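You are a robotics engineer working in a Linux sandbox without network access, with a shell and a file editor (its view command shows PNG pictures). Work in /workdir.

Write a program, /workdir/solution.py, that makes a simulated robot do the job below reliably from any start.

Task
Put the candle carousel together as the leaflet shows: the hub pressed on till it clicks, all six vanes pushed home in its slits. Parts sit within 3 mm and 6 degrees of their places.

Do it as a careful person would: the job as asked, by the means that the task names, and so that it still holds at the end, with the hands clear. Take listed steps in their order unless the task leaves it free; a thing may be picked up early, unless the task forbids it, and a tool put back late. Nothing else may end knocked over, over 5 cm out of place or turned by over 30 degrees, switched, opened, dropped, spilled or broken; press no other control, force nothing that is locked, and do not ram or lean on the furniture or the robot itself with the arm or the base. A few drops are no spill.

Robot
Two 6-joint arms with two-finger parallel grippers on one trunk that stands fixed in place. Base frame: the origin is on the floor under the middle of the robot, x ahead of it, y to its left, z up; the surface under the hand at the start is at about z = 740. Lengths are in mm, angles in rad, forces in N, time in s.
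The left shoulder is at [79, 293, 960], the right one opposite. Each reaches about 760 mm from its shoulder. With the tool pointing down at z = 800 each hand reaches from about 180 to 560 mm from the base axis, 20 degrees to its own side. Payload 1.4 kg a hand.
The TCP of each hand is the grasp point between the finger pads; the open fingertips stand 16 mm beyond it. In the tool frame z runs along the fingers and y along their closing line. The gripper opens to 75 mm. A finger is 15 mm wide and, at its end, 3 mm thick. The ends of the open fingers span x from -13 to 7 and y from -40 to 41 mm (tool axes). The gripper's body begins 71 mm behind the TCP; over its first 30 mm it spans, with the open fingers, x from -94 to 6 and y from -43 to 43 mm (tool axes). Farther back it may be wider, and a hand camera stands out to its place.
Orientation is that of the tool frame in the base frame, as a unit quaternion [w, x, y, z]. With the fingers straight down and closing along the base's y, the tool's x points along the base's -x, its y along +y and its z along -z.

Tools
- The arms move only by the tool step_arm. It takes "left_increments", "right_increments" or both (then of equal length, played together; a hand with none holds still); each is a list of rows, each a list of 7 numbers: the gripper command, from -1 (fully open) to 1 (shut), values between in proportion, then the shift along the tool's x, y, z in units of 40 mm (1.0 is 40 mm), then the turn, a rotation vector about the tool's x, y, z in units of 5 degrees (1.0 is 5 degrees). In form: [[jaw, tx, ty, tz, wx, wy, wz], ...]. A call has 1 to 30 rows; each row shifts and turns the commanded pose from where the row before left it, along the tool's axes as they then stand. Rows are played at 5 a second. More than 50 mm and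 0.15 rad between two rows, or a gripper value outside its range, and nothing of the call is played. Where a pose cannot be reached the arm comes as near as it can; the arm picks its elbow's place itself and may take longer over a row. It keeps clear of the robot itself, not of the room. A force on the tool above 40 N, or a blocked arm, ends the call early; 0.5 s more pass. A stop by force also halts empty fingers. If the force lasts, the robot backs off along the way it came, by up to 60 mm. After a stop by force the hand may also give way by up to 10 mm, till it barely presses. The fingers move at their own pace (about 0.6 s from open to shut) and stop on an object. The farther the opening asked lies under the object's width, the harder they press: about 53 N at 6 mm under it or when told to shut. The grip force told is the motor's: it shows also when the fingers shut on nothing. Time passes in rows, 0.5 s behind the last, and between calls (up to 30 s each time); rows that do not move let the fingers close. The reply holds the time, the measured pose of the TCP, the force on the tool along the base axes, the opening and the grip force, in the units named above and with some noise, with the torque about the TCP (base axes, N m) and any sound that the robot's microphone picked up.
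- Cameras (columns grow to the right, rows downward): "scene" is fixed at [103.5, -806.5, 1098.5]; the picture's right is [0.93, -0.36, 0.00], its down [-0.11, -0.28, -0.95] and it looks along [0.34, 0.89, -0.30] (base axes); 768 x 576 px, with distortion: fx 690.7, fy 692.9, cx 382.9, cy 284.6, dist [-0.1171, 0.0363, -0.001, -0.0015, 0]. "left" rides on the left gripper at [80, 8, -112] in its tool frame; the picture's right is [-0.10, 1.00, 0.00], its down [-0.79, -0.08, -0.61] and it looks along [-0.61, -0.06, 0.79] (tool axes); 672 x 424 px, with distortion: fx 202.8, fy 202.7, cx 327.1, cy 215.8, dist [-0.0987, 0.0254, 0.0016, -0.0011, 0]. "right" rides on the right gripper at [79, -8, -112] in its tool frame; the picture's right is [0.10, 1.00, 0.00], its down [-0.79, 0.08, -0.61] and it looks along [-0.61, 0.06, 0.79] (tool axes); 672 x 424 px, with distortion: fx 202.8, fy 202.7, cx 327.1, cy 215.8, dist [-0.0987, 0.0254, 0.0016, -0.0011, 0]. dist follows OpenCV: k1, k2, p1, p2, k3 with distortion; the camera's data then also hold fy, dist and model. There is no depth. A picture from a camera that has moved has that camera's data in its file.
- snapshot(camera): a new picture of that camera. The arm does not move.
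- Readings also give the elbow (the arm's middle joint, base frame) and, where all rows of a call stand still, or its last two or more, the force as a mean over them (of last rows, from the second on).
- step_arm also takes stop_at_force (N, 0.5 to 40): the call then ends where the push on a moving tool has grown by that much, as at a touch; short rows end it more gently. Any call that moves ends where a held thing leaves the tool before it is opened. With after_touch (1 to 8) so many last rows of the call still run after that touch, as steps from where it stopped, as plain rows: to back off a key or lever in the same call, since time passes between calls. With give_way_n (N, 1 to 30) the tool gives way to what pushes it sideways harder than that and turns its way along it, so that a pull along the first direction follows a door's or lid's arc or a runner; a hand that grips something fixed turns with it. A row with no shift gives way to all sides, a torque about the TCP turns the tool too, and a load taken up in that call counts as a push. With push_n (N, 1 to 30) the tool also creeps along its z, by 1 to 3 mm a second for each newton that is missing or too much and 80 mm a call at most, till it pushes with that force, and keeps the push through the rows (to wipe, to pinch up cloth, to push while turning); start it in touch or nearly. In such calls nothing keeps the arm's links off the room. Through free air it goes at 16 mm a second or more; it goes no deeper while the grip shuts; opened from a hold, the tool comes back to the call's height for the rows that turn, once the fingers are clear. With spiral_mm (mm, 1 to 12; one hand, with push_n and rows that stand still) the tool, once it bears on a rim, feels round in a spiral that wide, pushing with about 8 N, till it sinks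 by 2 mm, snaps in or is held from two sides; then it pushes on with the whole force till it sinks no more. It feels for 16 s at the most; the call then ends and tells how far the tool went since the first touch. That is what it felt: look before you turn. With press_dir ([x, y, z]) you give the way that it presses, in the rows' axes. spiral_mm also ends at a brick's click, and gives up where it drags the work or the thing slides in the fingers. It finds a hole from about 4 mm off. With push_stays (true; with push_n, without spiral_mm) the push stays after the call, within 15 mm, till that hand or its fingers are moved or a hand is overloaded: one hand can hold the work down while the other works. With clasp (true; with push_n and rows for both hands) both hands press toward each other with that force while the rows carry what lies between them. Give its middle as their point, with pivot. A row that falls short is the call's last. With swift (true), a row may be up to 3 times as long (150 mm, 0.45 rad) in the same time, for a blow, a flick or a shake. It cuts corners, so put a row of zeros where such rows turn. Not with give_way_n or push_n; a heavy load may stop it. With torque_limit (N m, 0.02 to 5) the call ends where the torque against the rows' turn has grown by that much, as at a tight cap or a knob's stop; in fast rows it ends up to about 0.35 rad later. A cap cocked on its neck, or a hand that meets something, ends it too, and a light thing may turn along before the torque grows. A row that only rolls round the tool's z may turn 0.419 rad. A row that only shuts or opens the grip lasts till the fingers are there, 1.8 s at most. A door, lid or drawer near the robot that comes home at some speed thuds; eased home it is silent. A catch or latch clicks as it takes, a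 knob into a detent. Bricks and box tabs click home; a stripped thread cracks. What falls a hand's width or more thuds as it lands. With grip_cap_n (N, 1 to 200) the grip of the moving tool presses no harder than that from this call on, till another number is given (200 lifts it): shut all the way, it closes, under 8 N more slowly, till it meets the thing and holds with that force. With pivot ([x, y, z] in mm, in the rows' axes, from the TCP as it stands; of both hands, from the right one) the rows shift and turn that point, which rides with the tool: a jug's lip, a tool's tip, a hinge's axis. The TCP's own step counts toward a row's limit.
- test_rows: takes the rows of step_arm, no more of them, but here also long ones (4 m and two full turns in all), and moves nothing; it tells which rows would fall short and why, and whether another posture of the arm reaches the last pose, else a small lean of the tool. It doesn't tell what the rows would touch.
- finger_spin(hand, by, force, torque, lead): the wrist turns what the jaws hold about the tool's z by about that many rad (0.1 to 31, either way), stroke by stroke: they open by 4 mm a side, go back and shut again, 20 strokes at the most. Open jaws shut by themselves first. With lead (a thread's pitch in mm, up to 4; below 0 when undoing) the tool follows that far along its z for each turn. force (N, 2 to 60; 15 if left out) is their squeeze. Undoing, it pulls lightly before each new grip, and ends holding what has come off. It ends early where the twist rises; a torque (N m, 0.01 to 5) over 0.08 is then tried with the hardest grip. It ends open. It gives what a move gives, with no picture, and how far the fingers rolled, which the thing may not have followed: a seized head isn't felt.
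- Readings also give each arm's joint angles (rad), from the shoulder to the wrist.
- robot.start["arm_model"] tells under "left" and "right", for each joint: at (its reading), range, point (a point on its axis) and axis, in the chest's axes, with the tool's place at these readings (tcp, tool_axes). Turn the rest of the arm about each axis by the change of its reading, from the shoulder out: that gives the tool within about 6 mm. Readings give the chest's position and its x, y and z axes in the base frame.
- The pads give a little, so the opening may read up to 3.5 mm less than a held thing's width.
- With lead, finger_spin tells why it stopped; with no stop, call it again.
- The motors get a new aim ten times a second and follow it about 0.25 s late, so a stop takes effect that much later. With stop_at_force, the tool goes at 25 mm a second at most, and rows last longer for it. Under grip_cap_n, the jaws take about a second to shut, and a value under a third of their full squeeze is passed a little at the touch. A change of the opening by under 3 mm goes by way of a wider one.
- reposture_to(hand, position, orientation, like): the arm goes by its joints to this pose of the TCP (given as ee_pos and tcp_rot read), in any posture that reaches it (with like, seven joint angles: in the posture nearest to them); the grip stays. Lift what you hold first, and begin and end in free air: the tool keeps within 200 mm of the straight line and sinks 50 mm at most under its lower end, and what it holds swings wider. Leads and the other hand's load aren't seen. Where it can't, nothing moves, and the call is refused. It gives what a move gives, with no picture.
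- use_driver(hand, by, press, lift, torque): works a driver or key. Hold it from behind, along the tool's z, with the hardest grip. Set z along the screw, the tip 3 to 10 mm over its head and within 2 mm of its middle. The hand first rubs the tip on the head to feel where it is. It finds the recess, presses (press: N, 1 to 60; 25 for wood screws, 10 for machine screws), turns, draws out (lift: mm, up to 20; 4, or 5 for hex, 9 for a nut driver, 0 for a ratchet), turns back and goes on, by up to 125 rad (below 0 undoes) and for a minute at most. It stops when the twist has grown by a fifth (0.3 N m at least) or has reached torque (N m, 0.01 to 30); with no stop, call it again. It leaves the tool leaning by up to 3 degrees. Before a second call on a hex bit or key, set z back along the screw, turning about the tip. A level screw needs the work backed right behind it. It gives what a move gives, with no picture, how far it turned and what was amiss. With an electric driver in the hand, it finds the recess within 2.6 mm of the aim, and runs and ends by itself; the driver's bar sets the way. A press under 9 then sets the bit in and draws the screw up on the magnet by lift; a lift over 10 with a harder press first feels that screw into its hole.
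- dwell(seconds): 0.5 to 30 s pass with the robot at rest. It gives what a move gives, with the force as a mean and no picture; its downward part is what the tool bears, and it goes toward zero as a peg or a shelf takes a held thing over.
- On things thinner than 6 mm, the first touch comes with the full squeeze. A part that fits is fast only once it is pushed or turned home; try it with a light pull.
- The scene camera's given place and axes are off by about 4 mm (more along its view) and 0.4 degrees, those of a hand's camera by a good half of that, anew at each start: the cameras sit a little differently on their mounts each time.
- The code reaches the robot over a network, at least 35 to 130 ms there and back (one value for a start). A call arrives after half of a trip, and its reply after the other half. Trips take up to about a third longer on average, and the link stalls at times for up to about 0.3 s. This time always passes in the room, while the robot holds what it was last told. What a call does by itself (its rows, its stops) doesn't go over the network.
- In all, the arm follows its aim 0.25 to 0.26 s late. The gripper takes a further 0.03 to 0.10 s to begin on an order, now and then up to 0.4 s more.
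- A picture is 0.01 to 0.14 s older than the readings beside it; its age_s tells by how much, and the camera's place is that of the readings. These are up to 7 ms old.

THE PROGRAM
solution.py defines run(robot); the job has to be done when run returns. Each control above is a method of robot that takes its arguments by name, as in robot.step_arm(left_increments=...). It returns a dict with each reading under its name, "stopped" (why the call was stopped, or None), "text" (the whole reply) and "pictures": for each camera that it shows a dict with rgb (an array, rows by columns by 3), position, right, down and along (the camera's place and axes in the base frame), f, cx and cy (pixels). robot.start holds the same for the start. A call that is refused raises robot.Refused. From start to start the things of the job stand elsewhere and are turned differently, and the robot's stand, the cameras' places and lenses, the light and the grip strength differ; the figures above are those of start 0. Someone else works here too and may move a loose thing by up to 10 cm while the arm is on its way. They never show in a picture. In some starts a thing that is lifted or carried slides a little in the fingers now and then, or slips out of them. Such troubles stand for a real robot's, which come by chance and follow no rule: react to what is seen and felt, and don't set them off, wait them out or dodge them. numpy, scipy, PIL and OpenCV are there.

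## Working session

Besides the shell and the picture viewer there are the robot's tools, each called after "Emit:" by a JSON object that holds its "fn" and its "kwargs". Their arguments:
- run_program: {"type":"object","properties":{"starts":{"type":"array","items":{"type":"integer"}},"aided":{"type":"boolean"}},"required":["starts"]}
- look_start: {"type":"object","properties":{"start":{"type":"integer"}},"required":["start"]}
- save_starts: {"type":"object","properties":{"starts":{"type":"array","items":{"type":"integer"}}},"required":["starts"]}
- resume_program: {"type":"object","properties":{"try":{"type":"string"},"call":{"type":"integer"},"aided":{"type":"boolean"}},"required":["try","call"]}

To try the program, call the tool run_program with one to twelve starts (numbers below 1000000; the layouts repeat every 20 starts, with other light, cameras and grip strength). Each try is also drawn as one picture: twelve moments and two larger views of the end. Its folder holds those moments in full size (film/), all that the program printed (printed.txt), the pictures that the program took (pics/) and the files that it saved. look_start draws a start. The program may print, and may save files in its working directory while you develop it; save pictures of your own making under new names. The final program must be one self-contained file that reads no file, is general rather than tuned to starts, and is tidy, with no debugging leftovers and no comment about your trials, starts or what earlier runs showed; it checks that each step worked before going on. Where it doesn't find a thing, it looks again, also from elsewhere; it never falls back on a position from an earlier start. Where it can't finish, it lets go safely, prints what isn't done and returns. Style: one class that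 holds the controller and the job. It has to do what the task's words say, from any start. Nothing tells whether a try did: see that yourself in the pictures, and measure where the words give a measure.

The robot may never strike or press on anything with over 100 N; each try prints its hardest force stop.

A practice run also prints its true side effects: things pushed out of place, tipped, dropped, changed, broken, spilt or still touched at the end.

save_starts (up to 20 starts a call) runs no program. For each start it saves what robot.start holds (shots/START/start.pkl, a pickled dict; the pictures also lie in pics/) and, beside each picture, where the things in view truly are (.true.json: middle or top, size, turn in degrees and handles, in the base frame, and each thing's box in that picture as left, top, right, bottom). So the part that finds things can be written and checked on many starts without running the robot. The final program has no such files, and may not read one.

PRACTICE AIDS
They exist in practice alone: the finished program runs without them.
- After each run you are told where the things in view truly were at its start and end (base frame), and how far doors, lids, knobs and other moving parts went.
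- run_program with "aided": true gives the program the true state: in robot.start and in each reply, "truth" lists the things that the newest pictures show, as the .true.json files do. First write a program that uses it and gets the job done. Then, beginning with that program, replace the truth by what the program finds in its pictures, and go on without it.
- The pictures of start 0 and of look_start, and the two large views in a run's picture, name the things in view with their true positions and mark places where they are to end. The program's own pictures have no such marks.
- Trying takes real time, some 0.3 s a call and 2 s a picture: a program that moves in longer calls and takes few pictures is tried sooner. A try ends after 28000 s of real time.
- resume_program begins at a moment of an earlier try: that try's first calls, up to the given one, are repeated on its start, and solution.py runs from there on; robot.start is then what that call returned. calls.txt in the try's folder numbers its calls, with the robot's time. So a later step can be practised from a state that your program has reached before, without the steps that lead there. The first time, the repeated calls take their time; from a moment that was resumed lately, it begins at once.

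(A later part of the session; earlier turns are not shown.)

```bash
cd /workdir; for s in 148 151; do echo "#### $s"; grep -E "VARIANT|=====.*(level|squeeze|inspect|finish finial)|  before|  after|   lv|scoop|TROUBLE|NOTE|entered|pushed|released|at end" runs/021_start$s/log.txt | sed 's/ |.*//' | cut -c1-150 | head -120; done
```

```text
#### 148
[0 t0] VARIANT 45 8 4
[262 t345]    NOTE  ['heard: snap']
[550 t693] ===== squeeze vane 1 real 909
[550 t693]   before hub[403  21 923]-171/0 -2/29/53 +2/25/53 -1/28/53 -2/30/53 -2/31/54 -2/30/54
[572 t726]   after hub[401  20 923]-172/0 -2/30/52 +0/28/53 -2/29/53 -2/29/53 -3/30/55 -2/30/54
[572 t726] ===== squeeze vane 2 real 946
[572 t726]   before hub[401  20 923]-172/0 -2/30/52 +0/28/53 -2/29/53 -2/29/53 -3/30/55 -2/30/54
[594 t766]   after hub[401  21 923]-172/0 -2/30/52 -1/29/53 -2/29/54 -2/29/53 -2/30/54 -2/30/53
[594 t766] ===== squeeze vane 3 real 989
[594 t766]   before hub[401  21 923]-172/0 -2/30/52 -1/29/53 -2/29/54 -2/29/53 -2/30/54 -2/30/53
[612 t796]   after hub[401  20 923]-172/0 -2/30/52 -2/30/53 -2/29/53 -2/29/53 -2/29/53 -2/30/54
[613 t800] ===== level vane 6 real 1028
[613 t800]   before hub[401  20 923]-172/0 -2/30/52 -2/30/53 -2/29/53 -2/29/53 -2/29/53 -2/30/54 10
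[613 t800]   scoop vane 6 -112 10 1.3 ('right', (-1, 45, 10, 30)) 0s
[621 t816]    lv hub[404  20 923]-170/1 -3/28/52 +2/25/53 -3/30/53 -2/30/54 -2/30/54 -3/30/53 r[-0.4 +1.2 -1.2]
[622 t818]    lv hub[408  20 923]-168/2 -2/27/53 +3/22/54 -2/31/53 -2/33/53 -2/31/53 -2/29/53 r[-0.5 +0.7 +0.1]
[623 t819]    lv hub[408  19 923]-167/2 -3/27/53 +3/23/53 -3/32/52 -3/33/53 -2/31/54 -3/28/54 r[-0.3 +0.9 +0.2]
[624 t821]    lv hub[410  19 923]-165/3 -2/25/52 +4/22/53 -2/32/53 -2/34/54 -2/32/53 -2/28/54 r[-0.1 +1.1 +1.0]
[625 t823]    lv hub[410  19 923]-165/3 -2/25/53 +4/22/53 -2/32/53 -2/34/54 -2/32/53 -2/28/54 r[-1.5 +0.1 -0.6]
[627 t825]   after hub[410  19 923]-165/3 -2/25/53 +4/22/53 -2/32/53 -2/34/54 -2/32/53 -2/28/54
[627 t825] ===== level vane 1 real 1054
[627 t825]   before hub[410  19 923]-165/3 -2/25/53 +4/22/53 -2/32/53 -2/34/54 -2/32/53 -2/28/54 63
[627 t825]   scoop vane 1 -165 63 1.2 ('right', (-1, 45, 10, 45)) 0s
[633 t839]    lv hub[410  19 923]-164/3 +4/23/53 +1/26/53 -2/32/53 -2/34/53 -2/31/53 -2/27/53 r[-0.1 -0.1 -0.1]
[634 t841]    lv hub[411  18 923]-161/3 +5/25/53 -3/28/53 -3/33/53 -3/34/52 -2/31/53 -3/27/54 r[+0.4 -0.6 +0.5]
[635 t843]    lv hub[411  18 923]-161/3 +5/23/53 -3/28/53 -3/33/53 -2/34/52 -2/31/53 -3/27/54 r[+0.3 -0.9 +0.0]
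[636 t846]    lv hub[410  19 923]-98/3 +4/24/53 -2/32/53 -2/34/53 -2/31/54 -2/27/53 -2/26/53 r[-0.8 +1.1 +2.3]
[637 t848]    lv hub[410  19 923]-98/3 +5/22/53 -2/32/53 -2/34/53 -2/31/54 -2/27/53 -2/26/53 r[-1.1 +0.3 -0.4]
[639 t850]   after hub[410  19 923]-98/3 +5/22/53 -2/32/53 -2/34/53 -2/31/54 -2/27/53 -2/26/53
[639 t850] ===== level vane 2 real 1080
[639 t850]   before hub[410  19 923]-98/3 +5/22/53 -2/32/53 -2/34/53 -2/31/54 -2/27/53 -2/26/53 57
[639 t850]   scoop vane 2 -158 57 1.3 ('right', (-1, 45, 10, 30)) 0s
[645 t865]    lv hub[410  19 923]-97/3 +2/25/53 -2/33/53 -2/34/53 -2/31/53 -2/27/53 +6/24/53 r[-0.6 +1.4 +0.8]
[646 t867]    lv hub[411  18 923]-92/3 -2/28/53 -3/34/53 -3/34/53 -2/30/53 -3/26/53 +5/24/53 r[-0.2 +1.5 +0.7]
[647 t869]    lv hub[411  18 923]-92/3 -2/29/53 -3/33/53 -3/34/54 -2/31/53 -3/26/53 +5/23/52 r[-0.4 +0.5 +0.6]
[648 t872]    lv hub[410  19 923]-38/3 -3/33/53 -3/34/53 -2/32/54 -2/27/53 -3/25/53 +5/21/53 r[+0.4 +2.5 +0.8]
[649 t874]    lv hub[410  19 923]-38/3 -3/32/53 -2/34/53 -2/31/54 -2/27/53 -3/26/53 +5/21/53 r[+0.4 +1.4 -0.7]
[651 t876]   after hub[410  19 923]-38/3 -3/32/53 -2/34/53 -2/31/54 -2/27/53 -3/26/53 +5/21/53
[651 t876] ===== level vane 3 real 1107
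[651 t876]   before hub[410  19 923]-38/3 -3/32/53 -2/34/53 -2/31/54 -2/27/53 -3/26/53 +5/21/53 57
[651 t876]   scoop vane 3 -159 57 1.3 ('right', (-1, 45, 10, 30)) 0s
[657 t889]    lv hub[410  19 923]-38/3 -2/33/54 -2/34/53 -1/31/53 -2/27/53 +6/24/53 +3/24/53 r[-0.4 +0.4 +1.2]
[658 t891]    lv hub[411  18 923]-31/3 -3/33/53 -3/34/53 -2/30/54 -3/26/54 +5/25/53 -1/27/53 r[-0.3 +1.6 +1.6]
[659 t893]    lv hub[410  18 923]-31/3 -2/34/53 -2/34/53 -1/31/54 -2/27/54 +5/23/53 -2/29/53 r[-0.1 +1.7 +0.8]
[660 t897]    lv hub[411  19 923]21/3 -2/36/54 -2/32/54 -2/27/54 -2/25/53 +5/20/53 -2/33/53 r[+1.3 +1.6 +1.5]
[661 t899]    lv hub[411  19 923]21/3 -2/35/54 -2/32/54 -2/27/54 -2/25/53 +5/22/53 -2/33/54 r[+0.4 +1.2 +0.2]
[663 t900]   after hub[411  19 923]21/3 -2/35/54 -2/32/54 -2/27/54 -2/25/53 +5/22/53 -2/33/54
[663 t900] ===== level vane 4 real 1132
[663 t900]   before hub[411  19 923]21/3 -2/35/54 -2/32/54 -2/27/54 -2/25/53 +5/22/53 -2/33/54 58
[663 t900]   scoop vane 4 -160 58 1.3 ('right', (-1, 45, 10, 30)) 0s
[669 t914]    lv hub[412  18 923]23/3 -2/35/54 -2/31/54 -3/26/54 +5/25/53 +2/25/53 -3/34/53 r[-0.2 +2.2 +1.5]
[670 t916]    lv hub[411  18 923]29/3 -3/35/54 -3/31/54 -3/26/54 +5/25/53 +0/27/53 -3/34/54 r[+0.4 +2.1 +1.6]
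[671 t918]    lv hub[410  18 923]30/3 -2/35/54 -3/31/54 -3/28/54 +5/22/53 -1/29/53 -3/33/53 r[+0.4 +1.8 +1.1]
[672 t922]    lv hub[411  19 923]85/3 -2/32/54 -3/27/55 -3/26/54 +5/21/53 -3/33/53 -3/35/53 r[+2.2 +2.2 +1.3]
[673 t924]    lv hub[410  19 923]85/3 -3/32/54 -3/27/54 -3/26/53 +5/22/53 -3/32/54 -3/34/54 r[+1.2 +1.3 +0.5]
[675 t925]   after hub[410  19 923]85/3 -3/32/54 -3/27/54 -3/26/53 +5/22/53 -3/32/54 -3/34/54
[675 t925] ===== level vane 5 real 1158
[675 t925]   before hub[410  19 923]85/3 -3/32/54 -3/27/54 -3/26/53 +5/22/53 -3/32/54 -3/34/54 0
[675 t925]   scoop vane 5 -156 0 1.3 ('right', (-1, 45, 10, 30)) 0s
[681 t938]    lv hub[411  19 923]86/3 -2/32/54 -2/27/54 +5/23/54 +2/26/53 -3/33/53 -2/35/54 r[-1.4 +0.6 +1.2]
[682 t940]    lv hub[411  18 923]89/3 -2/31/54 -2/26/54 +6/24/53 -1/28/53 -2/34/53 -2/35/54 r[+0.1 +0.9 +1.1]
[683 t942]    lv hub[411  18 923]90/3 -2/32/55 -3/27/54 +5/23/54 -2/29/53 -3/34/53 -2/34/54 r[-0.3 +1.6 +1.4]
[684 t944]    lv hub[411  18 923]90/3 -2/32/55 -3/27/54 +4/21/53 -2/30/53 -3/34/53 -2/35/54 r[-0.0 +0.7 +1.9]
[685 t946]    lv hub[411  18 923]90/3 -2/32/55 -3/27/54 +4/21/53 -2/30/53 -3/34/53 -2/35/54 r[-1.5 -0.2 +0.9]
[687 t948]   after hub[411  18 923]90/3 -2/32/55 -3/27/54 +4/21/53 -2/30/53 -3/34/53 -2/35/54
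[725 t1003] ===== finish finial real 1249
[725 t1003]   entered hub[409  18 923]90/3 -2/31/55 -2/27/54 +2/22/53 -2/29/53 -2/33/54 -2/34/55
[726 t1006]   pushed hub[403  19 923]90/1 -3/30/54 -3/29/54 +1/26/53 -2/30/54 -2/31/54 -2/30/53
[728 t1009]   released hub[403  20 923]90/0 -3/30/54 -3/30/54 +0/28/53 -2/30/54 -2/30/54 -2/31/53
[730 t1009] ===== inspect real 1261
[730 t1009]   before hub[403  20 923]90/0 -3/30/54 -3/30/54 +0/28/53 -2/30/54 -2/30/54 -2/31/53
[737 t1026]   after hub[403  20 923]90/0 -3/30/54 -3/30/54 +0/28/53 -2/30/54 -2/30/54 -2/31/53
[737 t1026] ===== squeeze vane 1 real 1272
[737 t1026]   before hub[403  20 923]90/0 -3/30/54 -3/30/54 +0/28/53 -2/30/54 -2/30/54 -2/31/53
[758 t1055]   after hub[402  19 923]90/0 -3/30/55 -4/30/54 -1/29/53 -3/30/53 -4/31/54 -4/31/54
[758 t1055] ===== squeeze vane 3 real 1301
[758 t1055]   before hub[402  19 923]90/0 -3/30/55 -4/30/54 -1/29/53 -3/30/53 -4/31/54 -4/31/54
[782 t1092]   after hub[402  21 923]89/0 -4/32/54 -3/30/54 -1/29/52 -3/30/53 -3/29/54 -4/31/55
[782 t1092] ===== inspect real 1334
[782 t1092]   before hub[402  21 923]89/0 -4/32/54 -3/30/54 -1/29/52 -3/30/53 -3/29/54 -4/31/55
[796 t1122]   after hub[402  21 923]89/0 -4/32/54 -3/30/54 -1/29/52 -3/30/53 -3/29/54 -4/31/55
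[796 t1122] ===== squeeze vane 4 real 1349
[796 t1122]   before hub[402  21 923]89/0 -4/32/54 -3/30/54 -1/29/52 -3/30/53 -3/29/54 -4/31/55
[818 t1153]   after hub[402  20 923]88/0 -3/30/54 -4/31/53 -1/30/53 -3/30/53 -3/30/53 -4/31/54
[818 t1153] ===== inspect real 1380
[818 t1153]   before hub[402  20 923]88/0 -3/30/54 -4/31/53 -1/30/53 -3/30/53 -3/30/53 -4/31/54
[829 t1176]   after hub[402  20 923]88/0 -3/30/54 -4/31/53 -1/30/53 -3/30/53 -3/30/53 -4/31/54
[829 t1176] ===== squeeze vane 6 real 1393
[829 t1176]   before hub[402  20 923]88/0 -3/30/54 -4/31/53 -1/30/53 -3/30/53 -3/30/53 -4/31/54
[858 t1221]   after hub[402  21 923]87/0 -4/31/54 -3/31/54 -2/30/53 -3/30/53 -2/29/53 -4/31/54
[858 t1221] ===== inspect real 1430
[858 t1221]   before hub[402  21 923]87/0 -4/31/54 -3/31/54 -2/30/53 -3/30/53 -2/29/53 -4/31/54
[869 t1247]   after hub[402  21 923]87/0 -4/31/54 -3/31/54 -2/30/53 -3/30/53 -2/29/53 -4/31/54
[869 t1247] ===== squeeze vane 2 real 1444
[869 t1247]   before hub[402  21 923]87/0 -4/31/54 -3/31/54 -2/30/53 -3/30/53 -2/29/53 -4/31/54
[888 t1277]   after hub[402  20 923]86/0 -3/31/54 -3/31/54 -2/30/54 -3/30/53 -3/30/53 -2/29/53
[888 t1277] ===== inspect real 1471
[888 t1277]   before hub[402  20 923]86/0 -3/31/54 -3/31/54 -2/30/54 -3/30/53 -3/30/53 -2/29/53
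[900 t1304]   after hub[402  20 923]86/0 -3/31/54 -3/31/54 -2/30/54 -3/30/53 -3/30/53 -2/29/53
[900 t1304] ===== squeeze vane 4 real 1484
[900 t1304]   before hub[402  20 923]86/0 -3/31/54 -3/31/54 -2/30/54 -3/30/53 -3/30/53 -2/29/53
[921 t1335]   after hub[402  21 923]85/0 -2/30/53 -3/31/54 -3/30/54 -2/29/53 -3/30/53 -3/30/52
[921 t1335] ===== inspect real 1510
[921 t1335]   before hub[402  21 923]85/0 -2/30/53 -3/31/54 -3/30/54 -2/29/53 -3/30/53 -3/30/52
[929 t1356]   after hub[402  21 923]85/0 -2/30/53 -3/31/54 -3/30/54 -2/29/53 -3/30/53 -3/30/52
[929 t1356] ===== squeeze vane 6 real 1520
[929 t1356]   before hub[402  21 923]85/0 -2/30/53 -3/31/54 -3/30/54 -2/29/53 -3/30/53 -3/30/52
[954 t1396]   after hub[402  21 923]85/0 -3/31/53 -3/30/54 -3/30/53 -3/30/53 -2/29/53 -3/30/53
[954 t1396]   after work hub[402  21 923]85/0 -3/31/53 -3/30/54 -3/30/53 -3/30/53 -2/29/53 -3/30/53
[954 t1396] ===== level vane 3 real 1550
[954 t1396]   before hub[402  21 923]85/0 -3/31/53 -3/30/54 -3/30/53 -3/30/53 -2/29/53 -3/30/53 0
[954 t1396]   scoop vane 3 -35 0 1.3 ('right', (1, 45, 10, 0)) 0s
[966 t1416]    lv hub[400  21 923]87/1 -3/31/54 -3/32/54 -3/31/53 -3/31/53 +3/22/53 -3/29/53 r[+1.5 +0.2 -0.6]
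[967 t1418]    lv hub[398  22 923]91/1 -3/31/54 -4/33/54 -3/31/53 -3/30/53 +4/23/54 -3/28/54 r[+1.3 -0.5 -1.2]
[968 t1420]    lv hub[402  21 923]93/0 -3/31/54 -3/31/54 -3/30/54 -3/30/53 +0/27/53 -3/30/52 r[+0.6 -0.8 -2.4]
[969 t1422]    lv hub[402  21 923]93/0 -3/32/54 -3/31/54 -3/30/53 -3/30/53 -1/28/53 -3/30/54 r[+0.5 -1.0 -0.8]
[970 t1424]    lv hub[402  21 923]93/0 -3/32/54 -3/31/54 -3/30/53 -3/30/53 -2/29/53 -3/30/54 r[-0.3 -0.5 -1.8]
[972 t1426]   after hub[402  21 923]93/0 -3/32/54 -3/31/54 -3/30/53 -3/30/53 -2/29/53 -3/30/54
[972 t1426] ===== level vane 4 real 1576
[972 t1426]   before hub[402  21 923]93/0 -3/32/54 -3/31/54 -3/30/53 -3/30/53 -2/29/53 -3/30/54 0
#### 151
[0 t0] VARIANT 45 10 2
[260 t376]    NOTE  ['heard: snap']
[571 t761] ===== squeeze vane 1 real 966
[571 t761]   before hub[384  44 923]74/0 -2/29/52 -3/30/53 -3/30/54 +1/27/53 -3/30/54 -3/29/53
[590 t792]   after hub[385  43 923]74/0 -3/29/53 -3/29/54 -3/30/54 -1/28/53 -3/30/53 -3/29/53
[590 t792] ===== squeeze vane 2 real 1003
[590 t792]   before hub[385  43 923]74/0 -3/29/53 -3/29/54 -3/30/54 -1/28/53 -3/30/53 -3/29/53
[611 t833]   after hub[384  44 923]74/0 -2/29/53 -2/30/54 -2/30/53 -2/30/53 -2/29/53 -2/29/53
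[611 t833] ===== squeeze vane 3 real 1043
[611 t833]   before hub[384  44 923]74/0 -2/29/53 -2/30/54 -2/30/53 -2/30/53 -2/29/53 -2/29/53
[627 t862]   after hub[384  44 923]73/0 -2/28/52 -2/30/53 -2/30/54 -2/30/54 -2/29/53 -2/29/53
[628 t868] ===== level vane 6 real 1076
[628 t868]   before hub[384  44 923]73/0 -2/28/52 -2/30/53 -2/30/54 -2/30/54 -2/29/53 -2/29/53 8
[628 t868]   scoop vane 6 -106 8 1.3 ('right', (-1, 45, 10, 30)) 1s
[635 t882]    lv hub[387  44 923]75/1 -2/30/53 -3/30/54 -3/29/53 +3/23/53 -3/30/53 -3/31/53 r[-1.7 -0.4 -0.9]
[636 t884]    lv hub[390  44 923]77/2 -2/31/53 -3/29/54 -3/28/53 +4/21/53 -3/31/53 -3/33/54 r[-0.7 -0.6 -0.3]
[637 t886]    lv hub[391  44 923]77/2 -2/31/53 -2/28/54 -3/28/54 +4/21/53 -3/32/52 -2/33/53 r[-0.5 -0.5 +0.5]
[638 t888]    lv hub[391  44 923]77/2 -2/31/53 -2/28/54 -3/28/54 +4/21/53 -3/32/52 -2/33/53 r[+0.2 -1.4 -1.4]
[639 t890]    lv hub[391  44 923]77/2 -2/32/53 -2/28/54 -3/27/54 +4/21/53 -3/32/52 -2/33/53 r[-1.3 -2.4 -0.9]
[644 t896]   after hub[391  44 923]77/2 -2/32/53 -2/28/54 -3/27/54 +4/21/53 -3/32/52 -2/33/53
[644 t896] ===== level vane 1 real 1103
[644 t896]   before hub[391  44 923]77/2 -2/32/53 -2/28/54 -3/27/54 +4/21/53 -3/32/52 -2/33/53 64
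[644 t896]   scoop vane 1 -162 64 1.2 ('right', (-1, 45, 10, 45)) 0s
[653 t914]    lv hub[392  43 923]78/3 -2/31/53 -2/28/54 +5/24/53 +1/25/53 -2/32/53 -2/34/53 r[-0.4 +1.1 +0.0]
[654 t916]    lv hub[393  43 923]82/3 -2/31/53 -2/27/53 +6/25/53 -2/28/53 -3/32/53 -2/34/53 r[+0.8 +1.2 -0.5]
[655 t918]    lv hub[393  43 923]83/3 -3/32/54 -3/27/54 +3/22/53 -3/28/54 -3/33/53 -3/34/53 r[+0.5 +1.2 -0.9]
[657 t926]    lv hub[393  45 923]139/3 -3/28/53 -3/26/54 +5/21/53 -3/32/54 -3/34/53 -3/33/53 r[-0.9 -2.1 -0.2]
[658 t928]    lv hub[392  45 923]139/3 -3/28/53 -3/27/53 +5/21/53 -3/32/54 -3/34/53 -3/33/53 r[-0.8 -3.7 -2.3]
[663 t933]   after hub[392  45 923]139/3 -3/28/53 -3/27/53 +5/21/53 -3/32/54 -3/34/53 -3/33/53
[663 t933] ===== level vane 2 real 1141
[663 t933]   before hub[392  45 923]139/3 -3/28/53 -3/27/53 +5/21/53 -3/32/54 -3/34/53 -3/33/53 62
[663 t933]   scoop vane 2 -161 62 1.2 ('right', (-1, 45, 10, 45)) 0s
[673 t953]    lv hub[393  44 923]140/3 -3/28/54 +5/24/53 +3/23/54 -3/32/53 -3/34/52 -2/33/53 r[-0.5 +0.5 -0.8]
[674 t955]    lv hub[393  44 923]144/3 -2/27/53 +6/25/53 +1/25/53 -3/33/53 -2/34/53 -2/32/53 r[+0.1 +1.0 -1.0]
[675 t957]    lv hub[392  44 923]144/3 -2/28/53 +6/23/52 +1/26/53 -2/32/54 -2/34/53 -1/32/53 r[+0.3 +1.4 -1.1]
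[677 t965]    lv hub[394  45 923]-161/3 -2/26/54 +6/21/53 -2/32/54 -2/35/53 -2/33/53 -2/28/54 r[-0.6 -1.5 +0.3]
[678 t967]    lv hub[393  44 923]-160/3 -3/26/53 +5/20/52 -2/33/53 -3/35/54 -3/33/54 -2/29/54 r[-0.1 -2.7 -2.1]
[683 t972]   after hub[393  44 923]-160/3 -3/26/53 +5/20/52 -2/33/53 -3/35/54 -3/33/54 -2/29/54
[683 t972] ===== level vane 3 real 1180
[683 t972]   before hub[393  44 923]-160/3 -3/26/53 +5/20/52 -2/33/53 -3/35/54 -3/33/54 -2/29/54 61
[683 t972]   scoop vane 3 -159 61 1.2 ('right', (-1, 45, 10, 45)) 0s
[689 t987]    lv hub[394  44 923]-159/3 +4/26/54 +4/22/53 -3/33/53 -3/35/53 -2/32/53 -3/28/54 r[-0.2 +0.2 +0.7]
[690 t990]    lv hub[394  43 923]-154/3 +5/26/52 +3/24/53 -2/33/53 -2/35/53 -2/32/54 -2/27/54 r[+0.5 +0.7 +0.4]
[691 t992]    lv hub[392  44 923]-153/3 +4/23/53 +1/25/53 -2/32/54 -3/34/54 -2/32/53 -2/28/53 r[+0.8 +0.6 +0.1]
[693 t999]    lv hub[393  45 923]-98/3 +4/23/53 -2/32/54 -2/35/54 -2/33/54 -2/28/53 -2/27/54 r[-0.7 -1.5 +2.3]
[694 t1001]    lv hub[393  44 923]-98/3 +4/22/53 -2/32/53 -2/35/55 -2/33/55 -2/28/55 -2/27/54 r[+0.1 -3.1 -0.9]
[699 t1006]   after hub[393  44 923]-98/3 +4/22/53 -2/32/53 -2/35/55 -2/33/55 -2/28/55 -2/27/54
[699 t1006] ===== level vane 4 real 1218
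[699 t1006]   before hub[393  44 923]-98/3 +4/22/53 -2/32/53 -2/35/55 -2/33/55 -2/28/55 -2/27/54 59
[699 t1006]   scoop vane 4 -158 59 1.2 ('right', (-1, 45, 10, 45)) 0s
[705 t1021]    lv hub[394  44 923]-96/3 +0/25/53 -3/33/53 -3/36/54 -3/32/53 -3/28/54 +4/23/54 r[+0.4 -0.4 -0.2]
[706 t1023]    lv hub[394  44 923]-94/3 -2/28/54 -2/33/53 -2/36/54 -2/32/53 -2/27/54 +6/25/54 r[+0.7 -0.4 -0.7]
[707 t1025]    lv hub[393  44 923]-93/3 -3/28/54 -3/33/54 -2/36/54 -3/32/53 -3/28/54 +4/23/53 r[+0.8 -0.1 -0.8]
[708 t1032]    lv hub[393  45 923]-39/3 -2/32/54 -2/35/53 -2/34/54 -2/29/55 -2/27/54 +6/22/54 r[-1.0 -2.2 +1.2]
[709 t1034]    lv hub[392  45 923]-38/3 -3/32/54 -3/34/54 -2/34/54 -3/29/53 -3/27/54 +6/20/54 r[-0.3 -3.6 -1.1]
[714 t1039]   after hub[392  45 923]-38/3 -3/32/54 -3/34/54 -2/34/54 -3/29/53 -3/27/54 +6/20/54
[714 t1039] ===== level vane 5 real 1258
[714 t1039]   before hub[392  45 923]-38/3 -3/32/54 -3/34/54 -2/34/54 -3/29/53 -3/27/54 +6/20/54 0
[714 t1039]   scoop vane 5 -158 0 1.2 ('right', (-1, 45, 10, 45)) 0s
[720 t1054]    lv hub[393  44 923]-37/3 -3/32/53 -3/35/53 -3/33/55 -3/29/54 +5/24/53 +2/24/53 r[+0.0 +0.3 -0.6]
[721 t1056]    lv hub[393  44 923]-34/3 -2/33/54 -2/35/54 -2/33/54 -2/28/54 +6/24/53 -1/27/54 r[+1.5 +0.5 -0.8]
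[722 t1058]    lv hub[393  44 923]-33/3 -3/33/53 -2/35/53 -2/34/54 -3/29/55 +5/23/54 -2/29/54 r[+1.0 +0.7 -0.9]
[723 t1060]    lv hub[393  44 923]-33/3 -3/33/53 -2/35/53 -2/34/54 -3/29/55 +5/23/54 -2/29/54 r[+1.2 +1.0 +1.7]
[724 t1062]    lv hub[393  44 923]-33/3 -3/33/53 -2/35/53 -2/34/54 -3/29/55 +5/23/54 -2/29/54 r[+0.6 -0.6 +0.3]
[726 t1064]   after hub[393  44 923]-33/3 -3/33/53 -2/35/53 -2/34/54 -3/29/55 +5/23/54 -2/29/54
[760 t1114] ===== finish finial real 1337
[760 t1114]   entered hub[393  44 923]-33/3 -4/34/54 -2/36/54 -2/34/54 -4/29/54 +4/22/53 -2/28/54
[764 t1119]   pushed hub[385  44 923]-33/0 -3/31/54 -3/30/54 -3/31/54 -3/30/54 +2/25/53 -3/30/54
[766 t1123]   released hub[386  44 923]-33/0 -3/31/54 -3/31/54 -3/31/54 -3/30/55 +2/27/54 -3/30/54
[768 t1123] ===== inspect real 1352
[768 t1123]   before hub[386  44 923]-33/0 -3/31/54 -3/31/54 -3/31/54 -3/30/55 +2/27/54 -3/30/54
[775 t1142]   after hub[386  44 923]-33/0 -3/31/54 -3/31/54 -3/31/54 -3/30/55 +2/27/54 -3/30/54
[775 t1142] ===== squeeze vane 1 real 1365
[775 t1142]   before hub[386  44 923]-33/0 -3/31/54 -3/31/54 -3/31/54 -3/30/55 +2/27/54 -3/30/54
[797 t1175]   after hub[385  43 923]-35/0 -3/32/54 -3/31/55 -2/30/54 -3/31/54 +2/27/53 -2/30/53
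[797 t1175] ===== squeeze vane 3 real 1395
[797 t1175]   before hub[385  43 923]-35/0 -3/32/54 -3/31/55 -2/30/54 -3/31/54 +2/27/53 -2/30/53
[817 t1209]   after hub[385  45 923]-36/0 -3/29/53 -4/31/54 -4/32/55 -3/30/54 +1/28/54 -4/30/54
[817 t1209] ===== squeeze vane 6 real 1425
[817 t1209]   before hub[385  45 923]-36/0 -3/29/53 -4/31/54 -4/32/55 -3/30/54 +1/28/54 -4/30/54
[834 t1229]   after hub[385  45 923]-36/0 -3/29/53 -4/31/54 -4/32/55 -3/30/53 +0/28/54 -4/30/54
[834 t1229] ===== inspect real 1446
[834 t1229]   before hub[385  45 923]-36/0 -3/29/53 -4/31/54 -4/32/55 -3/30/53 +0/28/54 -4/30/54
[842 t1252]   after hub[385  45 923]-36/0 -3/29/53 -4/31/54 -4/32/55 -3/30/53 +0/28/54 -4/30/54
[842 t1252] ===== squeeze vane 4 real 1457
[842 t1252]   before hub[385  45 923]-36/0 -3/29/53 -4/31/54 -4/32/55 -3/30/53 +0/28/54 -4/30/54
[861 t1282]   after hub[386  44 923]-38/0 -3/31/52 -4/31/53 -3/30/54 -4/30/55 +0/28/54 -3/29/54
[861 t1282] ===== inspect real 1482
[861 t1282]   before hub[386  44 923]-38/0 -3/31/52 -4/31/53 -3/30/54 -4/30/55 +0/28/54 -3/29/54
[872 t1307]   after hub[386  44 923]-38/0 -3/31/52 -4/31/53 -3/30/54 -4/30/55 +0/28/54 -3/29/54
[872 t1307] ===== squeeze vane 4 real 1495
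[872 t1307]   before hub[386  44 923]-38/0 -3/31/52 -4/31/53 -3/30/54 -4/30/55 +0/28/54 -3/29/54
[891 t1336]   after hub[386  45 923]-39/0 -3/30/53 -3/32/54 -2/30/53 -3/31/54 +0/29/53 -2/29/54
[891 t1336] ===== inspect real 1518
[891 t1336]   before hub[386  45 923]-39/0 -3/30/53 -3/32/54 -2/30/53 -3/31/54 +0/29/53 -2/29/54
[905 t1365]   after hub[386  45 923]-39/0 -3/30/53 -3/32/54 -2/30/53 -3/31/54 +0/29/53 -2/29/54
[905 t1365]   after work hub[386  45 923]-39/0 -3/30/53 -3/32/54 -2/30/53 -3/31/54 +0/29/53 -2/29/54
[905 t1365] ===== level vane 3 real 1533
[905 t1365]   before hub[386  45 923]-39/0 -3/30/53 -3/32/54 -2/30/53 -3/31/54 +0/29/53 -2/29/54 0
[905 t1365]   scoop vane 3 -38 0 1.3 ('right', (1, 45, 10, 0)) 0s
[910 t1376]    lv hub[384  45 923]-37/0 +6/22/54 -3/31/54 -2/30/53 -3/31/54 +0/29/53 -2/29/53 r[+1.3 +1.4 +0.6]
[911 t1378]    lv hub[385  45 923]-31/0 +5/23/53 -3/31/54 -3/30/53 -4/31/54 -1/29/53 -3/29/53 r[+1.4 +1.6 +1.0]
[912 t1380]    lv hub[385  45 923]-29/0 +2/25/53 -4/31/55 -3/31/53 -4/31/54 -1/29/53 -3/30/53 r[+1.6 +1.2 +1.1]
[913 t1383]    lv hub[385  45 923]-29/0 -2/29/53 -3/32/55 -3/31/53 -3/31/54 -1/29/53 -3/30/53 r[+1.1 +0.1 +1.2]
[914 t1385]    lv hub[385  45 923]-29/0 -2/29/53 -3/32/55 -3/31/53 -3/31/54 -1/29/53 -3/30/53 r[-0.3 +0.5 -1.3]
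[919 t1390]   after hub[385  45 923]-29/0 -2/29/53 -3/32/55 -3/31/53 -3/31/54 -1/29/53 -3/30/53
[919 t1390] ===== level vane 4 real 1555
[919 t1390]   before hub[385  45 923]-29/0 -2/29/53 -3/32/55 -3/31/53 -3/31/54 -1/29/53 -3/30/53 0
[919 t1390]   scoop vane 4 -88 0 1.2 ('right', (-1, 45, 10, 45)) 0s
[925 t1405]    lv hub[388  45 923]-28/1 -3/32/54 -3/33/54 -3/32/53 -3/31/54 -1/28/54 +5/22/53 r[-0.8 +1.5 +1.3]
[926 t1407]    lv hub[394  45 923]-26/3 -3/34/53 -3/36/54 -2/32/53 -3/28/54 -1/25/54 +6/21/53 r[-0.5 +1.6 +1.6]
[927 t1409]    lv hub[393  45 923]-24/3 -4/34/54 -4/36/55 -3/32/53 -3/28/54 -1/26/54 +3/23/54 r[-0.5 +2.3 +1.1]
[928 t1411]    lv hub[393  45 923]-24/3 -3/34/54 -3/36/54 -3/32/53 -3/28/53 -1/26/54 -1/27/54 r[-0.2 +1.2 +0.4]
[929 t1413]    lv hub[393  45 923]-24/3 -3/34/54 -3/36/54 -3/32/53 -3/28/54 -1/26/54 -2/29/54 r[+0.3 +0.8 -1.0]
[934 t1418]   after hub[393  45 923]-24/3 -3/34/54 -3/36/54 -3/32/53 -3/28/54 -1/26/54 -2/29/54
[934 t1418] ===== level vane 5 real 1578
[934 t1418]   before hub[393  45 923]-24/3 -3/34/54 -3/36/54 -3/32/53 -3/28/54 -1/26/54 -2/29/54 0
[934 t1418]   scoop vane 5 -143 0 1.3 ('right', (-1, 45, 10, 30)) 0s
[940 t1433]    lv hub[393  44 923]-23/3 -4/34/53 -3/36/55 -3/31/53 -4/28/54 +5/24/52 -3/29/53 r[-0.1 -0.3 -2.0]
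[941 t1435]    lv hub[393  44 923]-19/3 -4/34/54 -3/35/55 -2/31/54 -3/28/53 +5/24/52 -3/30/54 r[+0.3 -0.2 -2.9]
```

```bash
cd /workdir; ls -d runs/01[3-5]*; f=$(ls -d runs/015*|head -1); grep -E "=====|push|DONE|NOTE|TROUBLE" $f/log.txt | cut -c1-260 | head -50; cat dev/droop.py | head -60
```

```text
runs/013_start0
runs/014_start0
runs/015_start0
[389 t546]    NOTE  ['heard: snap']
[390 t549]   push 13.0/0.3 11.3/1.0@2 9.2/2.0@2 8.1/1.9@2 7.3/2.0@2 7.1/1.9@2 4.5/2.3@4 2.7/2.8@4 0.8/1.3@4 1.7/0.8 
[390 t549] ===== finish hub real 45
[390 t549]   push  
[394 t553]   DONE hub [-0.1 -0.   0.4  0.4  0.2  0.4] ar[413 26 824]83/0 hu[414 26 923]-141/0
[394 t553] ===== pick vane 1 real 55
[409 t575] ===== place vane 1 real 84
[425 t606]   push 11.5/0.7 9.6/0.5 7.4/0.5 5.2/0.3 ar[413 26 824]83/0 va[423 -31 924]-81/35r58.9 hu[413 27 923]-141/0
[432 t613]   push 3.8/0.3 1.8/0.9 0.0/0.4 -1.6/0.5 -3.8/0.7 ar[413 28 825]83/1 va[421 -22 923]-81/36r52.8 hu[412 30 923]-140/2
[434 t618] ===== probe real 170
[484 t753] ===== finish vane 1 real 534
[489 t759]   push -0.4/0.3 -1.8/1.2 -3.4/1.1 -3.4/1.1 -7.6/1.2@2 ar[413 29 826]83/3 va[421 -18 925]-81/35r52.8 hu[412 34 925]-139/3
[489 t759]   push  ar[413 29 826]83/3 va[421 -18 925]-81/35r52.8 hu[412 34 925]-139/3
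[494 t764]   DONE vane 1 [ 0.   0.1 -0.3  4.6  3.3  0.6] ar[414 26 824]83/0 va[424 -27 920]-80/35r53.9 hu[414 26 923]-138/0
[494 t764] ===== pick vane 1 real 557
[502 t776] ===== finish vane 1 real 574
[503 t778]   push -3.6/0.2 ar[414 26 824]83/0 va[426 -24 923]-78/34r53.4 hu[414 28 923]-137/1
[505 t782]   push -5.0/0.8 ar[413 26 824]83/1 va[448 -11 923]-47/34r53.0 hu[411 27 923]-105/1
[510 t786]   DONE vane 1 [ 0.   0.1  0.3  4.3  3.4 -0.3] ar[414 26 824]83/0 va[451 -13 920]-47/35r53.1 hu[415 26 923]-105/0
[510 t786] ===== pick vane 2 real 599
[520 t805] ===== place vane 2 real 624
[540 t836]   push 11.4/2.5 9.5/1.8 7.8/1.3 5.3/1.0 ar[415 27 825]83/1 va[453 -10 920]-48/34r53.1 va[401 -31 924]-105/35r62.1 hu[417 29 923]-106/2
[552 t848]   push 11.4/0.4 9.2/0.1 7.1/0.7 5.3/1.2 ar[415 26 824]84/1 va[452 -13 919]-49/35r53.8 va[400 -30 923]-106/34r59.2 hu[416 27 923]-106/1
[554 t848] ===== finish vane 2 real 717
[558 t853]   push 2.8/0.7 -0.5/0.3 -3.0/0.5 -4.0/0.4 ar[415 27 825]84/1 va[452 -9 920]-49/34r53.1 va[402 -21 923]-105/34r52.9 hu[416 30 923]-106/2
[561 t860]   push -0.1/0.4 -4.3/0.2@2 ar[414 27 825]83/1 va[465 38 920]9/34r52.8 va[449 -10 923]-46/33r53.1 hu[413 29 923]-48/1
[566 t865]   DONE vane 2 [-0.  -0.   0.8  2.9  2.9  0.1] ar[415 26 824]83/1 va[469 36 919]10/35r53.0 va[453 -14 920]-48/35r53.8 hu[417 26 923]-48/1
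[566 t865] ===== pick vane 3 real 756
[579 t886] ===== place vane 3 real 786
[595 t912]   push 11.3/0.2 9.5/0.6 7.0/0.3 4.7/0.7 ar[415 26 824]83/1 va[469 36 919]10/35r53.0 va[452 -14 920]-48/35r53.2 va[399 -28 923]-107/34r56.9 hu[417 26 923]-48/1
[597 t912] ===== finish vane 3 real 844
[602 t919]   push 2.3/1.3 0.8/0.7 -1.0/0.9 -2.5/0.6 -5.1/0.6 ar[416 28 826]84/3 va[471 41 918]8/34r52.6 va[452 -9 920]-52/33r53.4 va[402 -19 924]-107/34r54.7 hu[419 33 923]-49/3
[604 t925]   push -4.9/0.9 ar[414 27 824]83/1 va[430 79 919]71/35r53.8 va[465 39 920]11/34r53.2 va[450 -10 923]-47/33r53.0 hu[413 28 923]13/1
[609 t930]   DONE vane 3 [ 0.   0.2  0.7  4.1  2.8 -0.1] ar[416 26 824]83/2 va[436 77 919]71/37r53.5 va[472 37 918]11/36r53.2 va[455 -14 918]-49/34r53.2 hu[420 26 923]13/2
[609 t930] ===== pick vane 4 real 880
[621 t949] ===== place vane 4 real 904
[635 t969]   push 11.6/0.8 9.2/0.1 7.1/0.4 5.5/0.4 ar[417 26 824]84/2 va[438 77 918]70/37r54.1 va[403 -29 924]-106/33r57.6 va[472 36 918]9/36r53.0 va[454 -14 918]-51/34r52.5 hu[420 26 923]12/2
[637 t969] ===== finish vane 4 real 955
[646 t980]   push 4.8/0.6 3.4/0.3 1.8/0.6 -0.4/0.7 -1.9/0.4 -3.2/0.5 -3.4/0.4 -5.2/0.9@2 -4.2/0.6 ar[418 29 827]84/3 va[441 83 916]68/37r53.5 va[405 -20 924]-106/33r55.7 va[475 41 917]8/34r53.6 va[455 -8 920]-53/32r52.6 hu[422 33 923]10/4
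[648 t986]   push -4.4/3.4 ar[414 26 824]83/1 va[376 67 918]132/35r53.1 va[451 -13 924]-46/33r56.6 va[428 79 919]72/34r53.5 va[464 39 920]11/34r53.2 hu[412 28 923]74/1
[656 t995]   NOTDONE vane 4 [0.1 0.  1.7 4.6 3.  0.3] ar[416 26 824]83/1 va[382 65 920]133/36r53.8 va[456 -13 918]-47/34r53.8 va[434 78 919]73/37r54.1 va[471 39 918]13/36r53.6 hu[419 26 923]75/2
[656 t995] ===== pick vane 4 real 1011
[668 t1011] ===== finish vane 4 real 1033
[671 t1014]   push -0.4/1.3 -1.9/1.3 -3.9/1.6 ar[415 28 825]83/1 va[377 68 918]134/37r53.0 va[454 -8 922]-45/34r55.2 va[429 82 918]74/35r52.9 va[467 44 919]14/34r53.6 hu[415 31 923]77/2
[673 t1017]   push -3.4/1.2 ar[415 27 825]83/1 va[377 67 919]134/36r53.7 va[454 -9 922]-46/34r54.5 va[429 81 918]74/35r53.9 va[467 43 919]14/34r53.9 hu[415 29 923]77/1
[678 t1021]   DONE vane 4 [ 0.1  0.1  1.4  4.9  3.  -0.1] ar[417 26 824]83/2 va[383 64 921]134/37r53.7 va[459 -12 918]-46/34r53.7 va[434 78 919]75/37r53.6 va[472 40 917]14/36r52.9 hu[421 26 923]77/2
[678 t1021] ===== pick vane 5 real 1060
[690 t1041] ===== place vane 5 real 1087
[712 t1072]   push 11.0/0.4 8.5/1.1 5.5/0.7 ar[418 28 826]84/3 va[384 69 919]134/38r53.7 va[459 -8 918]-47/32r53.8 va[436 82 917]74/38r52.9 va[406 -31 924]-103/33r64.0 va[473 44 916]13/35r52.6 hu[422 31 923]76/3
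[728 t1088]   push 12.8/1.0 10.9/0.6 8.8/0.1 6.8/0.7 5.4/0.4 ar[418 26 824]84/2 va[386 66 921]132/37r53.8 va[458 -14 917]-49/34r53.8 va[438 77 918]72/38r53.5 va[407 -30 924]-105/33r58.0 va[474 37 917]11/36r53.2 hu[422 26 923]74/3
import pickle,glob,sys,numpy as np
np.set_printoptions(precision=1,suppress=True,linewidth=200)
def rows(run):
    for f in sorted(glob.glob(run+'/lk_*.pkl')):
        d=pickle.load(open(f,'rb')); T=d['truth']; H=[t for t in T if t['name'].endswith('hub') and t['centre'][2]>900]
        if not H: continue
        h=H[0]; V={}
        for t in T:
            if t['name'].endswith('vane') and t['centre'][2]>900 and np.hypot(*np.subtract(t['centre'],h['centre'])[:2])<58:
                a=t['yaw']-h['yaw']; k=int(round(a/60))%6; V[k]=((a+30)%60-30,t['centre'][2]-h['centre'][2],np.ptp(t['foot_top_z']),t['tilt'])
        yield int(f[-8:-4]),d['now']['time_s'],h['tilt'],V,d
if __name__=='__main__':
  for run in sys.argv[1:]:
    last=None
    for c,t,tilt,V,d in rows('runs/'+run):
        held=[n for n,(p,_) in d['after'][0].items() if p=='right' and n.startswith('vane')]
        s=f'tilt{tilt} '+' '.join(f'{k}:{v[0]:+.0f}/{v[1]:.0f}/{v[2]:.0f}' for k,v in sorted(V.items()))
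        if V and s!=last: print(c,f't{t:.0f}',s,held)
        last=s
```

```bash
cd /workdir; for s in 153 154; do echo "### $s"; grep -nE "TROUBLE|NOTE" runs/021_start$s/log.txt | cut -c1-220; done; ls runs/021_start148 | grep -v -E "^(lk|ck)_"; ls runs | grep -v start | tail
```

```text
### 153
147:[225 t314]    NOTE  ['heard: snap']
360:[547 t704]   TROUBLE the left hand cannot reach that far
363:[548 t704]    NOTE stopped in row 4 (left hand): the force on the tool passed its limit at 40 N (the readings are from after the stop); the commanded pose is now the measured one []
364:[548 t706]   TROUBLE a move was stopped: stopped in row 4 (left hand): the force on the tool passed its limit at 40 N (the readings are from after the stop); the commanded pose is now the measured one
377:[559 t737]   TROUBLE the hub is not where it was
### 154
155:[291 t399]    NOTE  ['heard: snap']
518:[835 t1147]    NOTE stopped in row 1 (left hand): the force on the tool passed its limit at 40 N (the readings are from after the stop); the commanded pose is now the measured one []
519:[835 t1148]   TROUBLE a move was stopped: stopped in row 1 (left hand): the force on the tool passed its limit at 40 N (the readings are from after the stop); the commanded pose is now the measured one
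calls.txt
film
film.png
log.txt
pics
printed.txt
rec.pkl
solution.py
```

```bash
cd /workdir; awk '/===== probe/,/===== finish vane 1/' runs/015_start0/log.txt | grep -v " look " | cut -c1-260 | head -50; grep -n "def probe" -A45 runs/015_start0/solution.py | cut -c1-220
```

```text
[434 t618] ===== probe real 170
[434 t618] probe 84 every row is in reach
[435 t694]   travel left [430.   71.  966.3] head -111 lean 51 leeway 0.11
[439 t699]   steer 3 [0.2 0.5 0.6] 0.2deg
[443 t703]   steer 3 [0.4 0.2 0.2] 0.3deg
[445 t706] 47.2 ar[414 27 824]83/0 va[421 -24 924]-82/35r52.5 hu[414 28 924]-142/1
[447 t708] F 3 -2.1 [2.2, -0.1, 0.3] [4.1, 1.1, 0.3] ar[414 27 824]83/0 va[422 -25 923]-82/35r53.6 hu[414 28 923]-142/1
[449 t710] F 6 -3.1 [-0.6, -5.4, -1.5] [-6.5, 6.3, -2.2] ar[414 27 824]83/0 va[422 -24 923]-82/35r52.6 hu[414 28 924]-141/1
[451 t712] F 10 -4.4 [1.7, -7.7, 0.6] [-1.3, 7.6, -1.0] ar[414 27 824]83/0 va[422 -24 924]-82/35r52.6 hu[414 28 924]-141/1
[453 t714] F 14 -5.2 [-0.7, -11.8, 1.3] [-0.2, 11.5, 0.7] ar[414 27 824]83/0 va[422 -24 924]-82/35r52.6 hu[414 28 924]-141/1
[455 t716] F 18 -6.7 [3.2, -13.5, 1.2] [-0.5, 13.9, -0.5] ar[414 27 824]83/0 va[422 -24 924]-82/35r52.6 hu[414 28 924]-141/1
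[457 t718] F 22 -7.3 [-1.2, -18.0, -2.4] [5.3, 13.9, 2.4] ar[414 27 824]83/0 va[422 -24 924]-82/35r52.6 hu[414 28 924]-142/1
[459 t720] F 26 -8.3 [-2.3, -22.2, -1.4] [-1.6, 20.3, -1.3] ar[414 27 824]83/0 va[422 -24 924]-82/35r52.6 hu[414 28 924]-141/1
[461 t722] F 29 -9.3 [1.4, -22.9, 0.2] [-11.1, 25.0, -2.2] ar[414 27 824]83/0 va[422 -24 924]-82/35r52.6 hu[414 28 924]-141/1
[463 t725] F 22 -6.0 [1.5, -15.5, 2.1] [1.8, 13.4, 1.0] ar[414 26 824]84/0 va[422 -26 923]-82/35r53.6 hu[414 27 924]-141/0
[465 t727] F 14 -3.0 [2.6, -8.7, 0.8] [4.3, 7.2, 0.7] ar[414 26 824]84/0 va[422 -26 924]-82/35r52.6 hu[414 26 924]-141/0
[467 t729] F 7 -1.3 [-2.4, -6.8, 0.2] [5.7, 3.1, 0.8] ar[414 26 824]84/0 va[422 -26 923]-82/35r52.6 hu[414 26 924]-141/0
[469 t731] F 2 -0.3 [1.6, -1.7, 1.8] [-6.9, 2.5, 0.7] ar[414 26 824]84/0 va[422 -26 923]-82/35r53.6 hu[414 27 924]-141/0
[471 t733] F 0 0.6 [0.3, 0.3, -0.5] [5.9, -1.0, -0.3] ar[414 26 824]84/0 va[422 -26 923]-81/35r53.6 hu[414 27 923]-141/0
[472 t734] pull 2 ar[414 26 824]84/0 va[422 -26 923]-81/35r52.6 hu[414 26 924]-141/0
[473 t735] pull 4 ar[414 26 824]84/0 va[422 -26 923]-81/35r52.6 hu[414 26 924]-141/0
[474 t736] pull 6 ar[414 26 824]84/0 va[422 -28 923]-81/35r54.6 hu[414 26 924]-141/0
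[475 t737] pull 8 ar[414 26 824]84/0 va[423 -29 923]-81/35r55.7 hu[414 26 924]-141/0
[476 t738] pull 4 ar[414 26 824]84/0 va[423 -29 923]-81/35r55.7 hu[414 26 924]-141/0
[477 t739] pull 1 ar[414 26 824]84/0 va[422 -27 923]-81/35r53.6 hu[414 26 924]-141/0
[483 t753]   travel left [ 269.8  336.2 1027.8] head -2 lean 15 leeway 0.22
[484 t753] ===== finish vane 1 real 534
1370:def probe(c):
1371-    s = 'left'; arm = c.arms[s]; rng = np.random.default_rng(1); out = []; T0 = forward(arm.links, arm.command)[0]
1372-    R = c.limbs('right', c.arms['right'].q, 32); P = c.where('right')[:3, 3]; t0 = time.time()
1373-    for k in range(3000):
1374-        if len(out) >= 110 or time.time() - t0 > 200: break
1375-        end = aim(P + [0, 0, 70] + rng.normal(size=3) * 50, rng.uniform(-110, 70), rng.uniform(15, 80))
1376-        d = unit(np.array([0, 1, .5]) + rng.normal(size=3) * .6)
1377-        qs = [inverse(arm.links, pose(d * u) @ end, arm.links.rest) for u in np.arange(260, -1, -4.)]
1378-        ok = [q is not None and slack(arm.links, q) > .08 for q in qs]; sel = []
1379-        for q, o in zip(qs, ok):
1380-            if o:
1381-                g = c.clearance(s, q, 75, R, None, 200)
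1382-                if g < 95: sel.append(q)
1383-                if g < -10 or len(sel) == 29: break
1384-            elif sel: break
1385-        if len(sel) < 15 or c.clearance(s, sel[0], 75, R, None, 200) < 80: continue
1386-        T = T0; rows = []
1387-        for q in sel:
1388-            U = forward(arm.links, q)[0]; step, T = inv(T) @ U, U
1389-            rows.append(np.r_[-1, step[:3, 3] / 40, np.degrees(rotvec(step[:3, :3])) / 5].tolist())
1390-        try: r = c.robot.r.test_rows(left_increments=rows)
1391-        except Exception as e: r = dict(text=repr(e))
1392-        out.append((sel, r['text']))
1393-    pickle.dump(dict(out=out, right=c.arms['right'].q, cmd=c.arms['right'].command), open('probe.pkl', 'wb')); c.say('probe', len(out), out[0][1][:300])
1394-def script(c):
1395-    for n in VANES: c.hang(n, 'rest', at(*HOMES[n][1:]) @ FLAT, KINDS['vane'].play, inv(FLAT))
1396-    name = 'hub'; s = 'left'; c.ps = None
1397-    seat = min((('spindle', at(0, 0, 164) @ rz(60 * k)) for k in range(6)), key=lambda x: apart(c.where('spindle') @ x[1], c.where('hub'))[1])
1398-    c.look('left'); home = c.place_of(seat); c.steer(s, c.track(name, home, 14), .5); c.push(name, home, -3); c.finish(name, seat, home)
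1399-    holds = KINDS['vane'].holds; KINDS['vane'].holds = [(inv(FLAT) @ aim((19, 0, 0), 180, 30) @ at(0, 0, -10), 32, 0)]
1400-    c.swung = lambda home, share=1: home; c.swing = lambda name, home: home
1401-    name = 'vane 1'; r = 'right'; c.grip(name); c.lift(name); seat, home = c.insert(name); c.push(name, home, -3); c.press(name, home, -.5, 0)
1402-    c.park(s); c.check('probe'); probe(c)
1403-    try:
1404-        K = min(range(6), key=lambda k: abs(bearing((c.where('hub') @ slit(k))[:3, 0]) + 81))
1405-        G = rz(60 * K) @ aim((0, 0, 20), -30, 50) @ at(0, 0, -8)
1406-        c.set_opening(s, 66); c.travel(s, c.where('hub') @ G @ at(0, 0, -45))
1407-        for back in (25, 0): c.look(s); c.steer(s, c.where('hub') @ G @ at(0, 0, -back), .7)
1408-        c.set_opening(s, 52, 1); c.set_opening(s, 0, 3); c.say(c.now['left_opening'], c.tr())
1409-        TL = c.where(s); way = -home[:3, 2]; P = c.where('hub')[:3, 3] + [0, 0, 12]
1410-        for f in (3, 6, 10, 14, 18, 22, 26, 29, 22, 14, 7, 2, 0):
1411-            c.glide(r, c.track(name, home, 0), load=c.bend(r, f * way, P))
1412-            c.glide(s, TL, load=c.bend(s, -f * way, P))
1413-            c.say('F', f, round(c.standing_out(name, home), 1), c.now['right_contact_force'], c.now['left_contact_force'], c.tr())
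1414-        for o in (2, 4, 6, 8, 4, 1):
1415-            c.press(name, home, o, 0); c.say('pull', o, c.tr())
```

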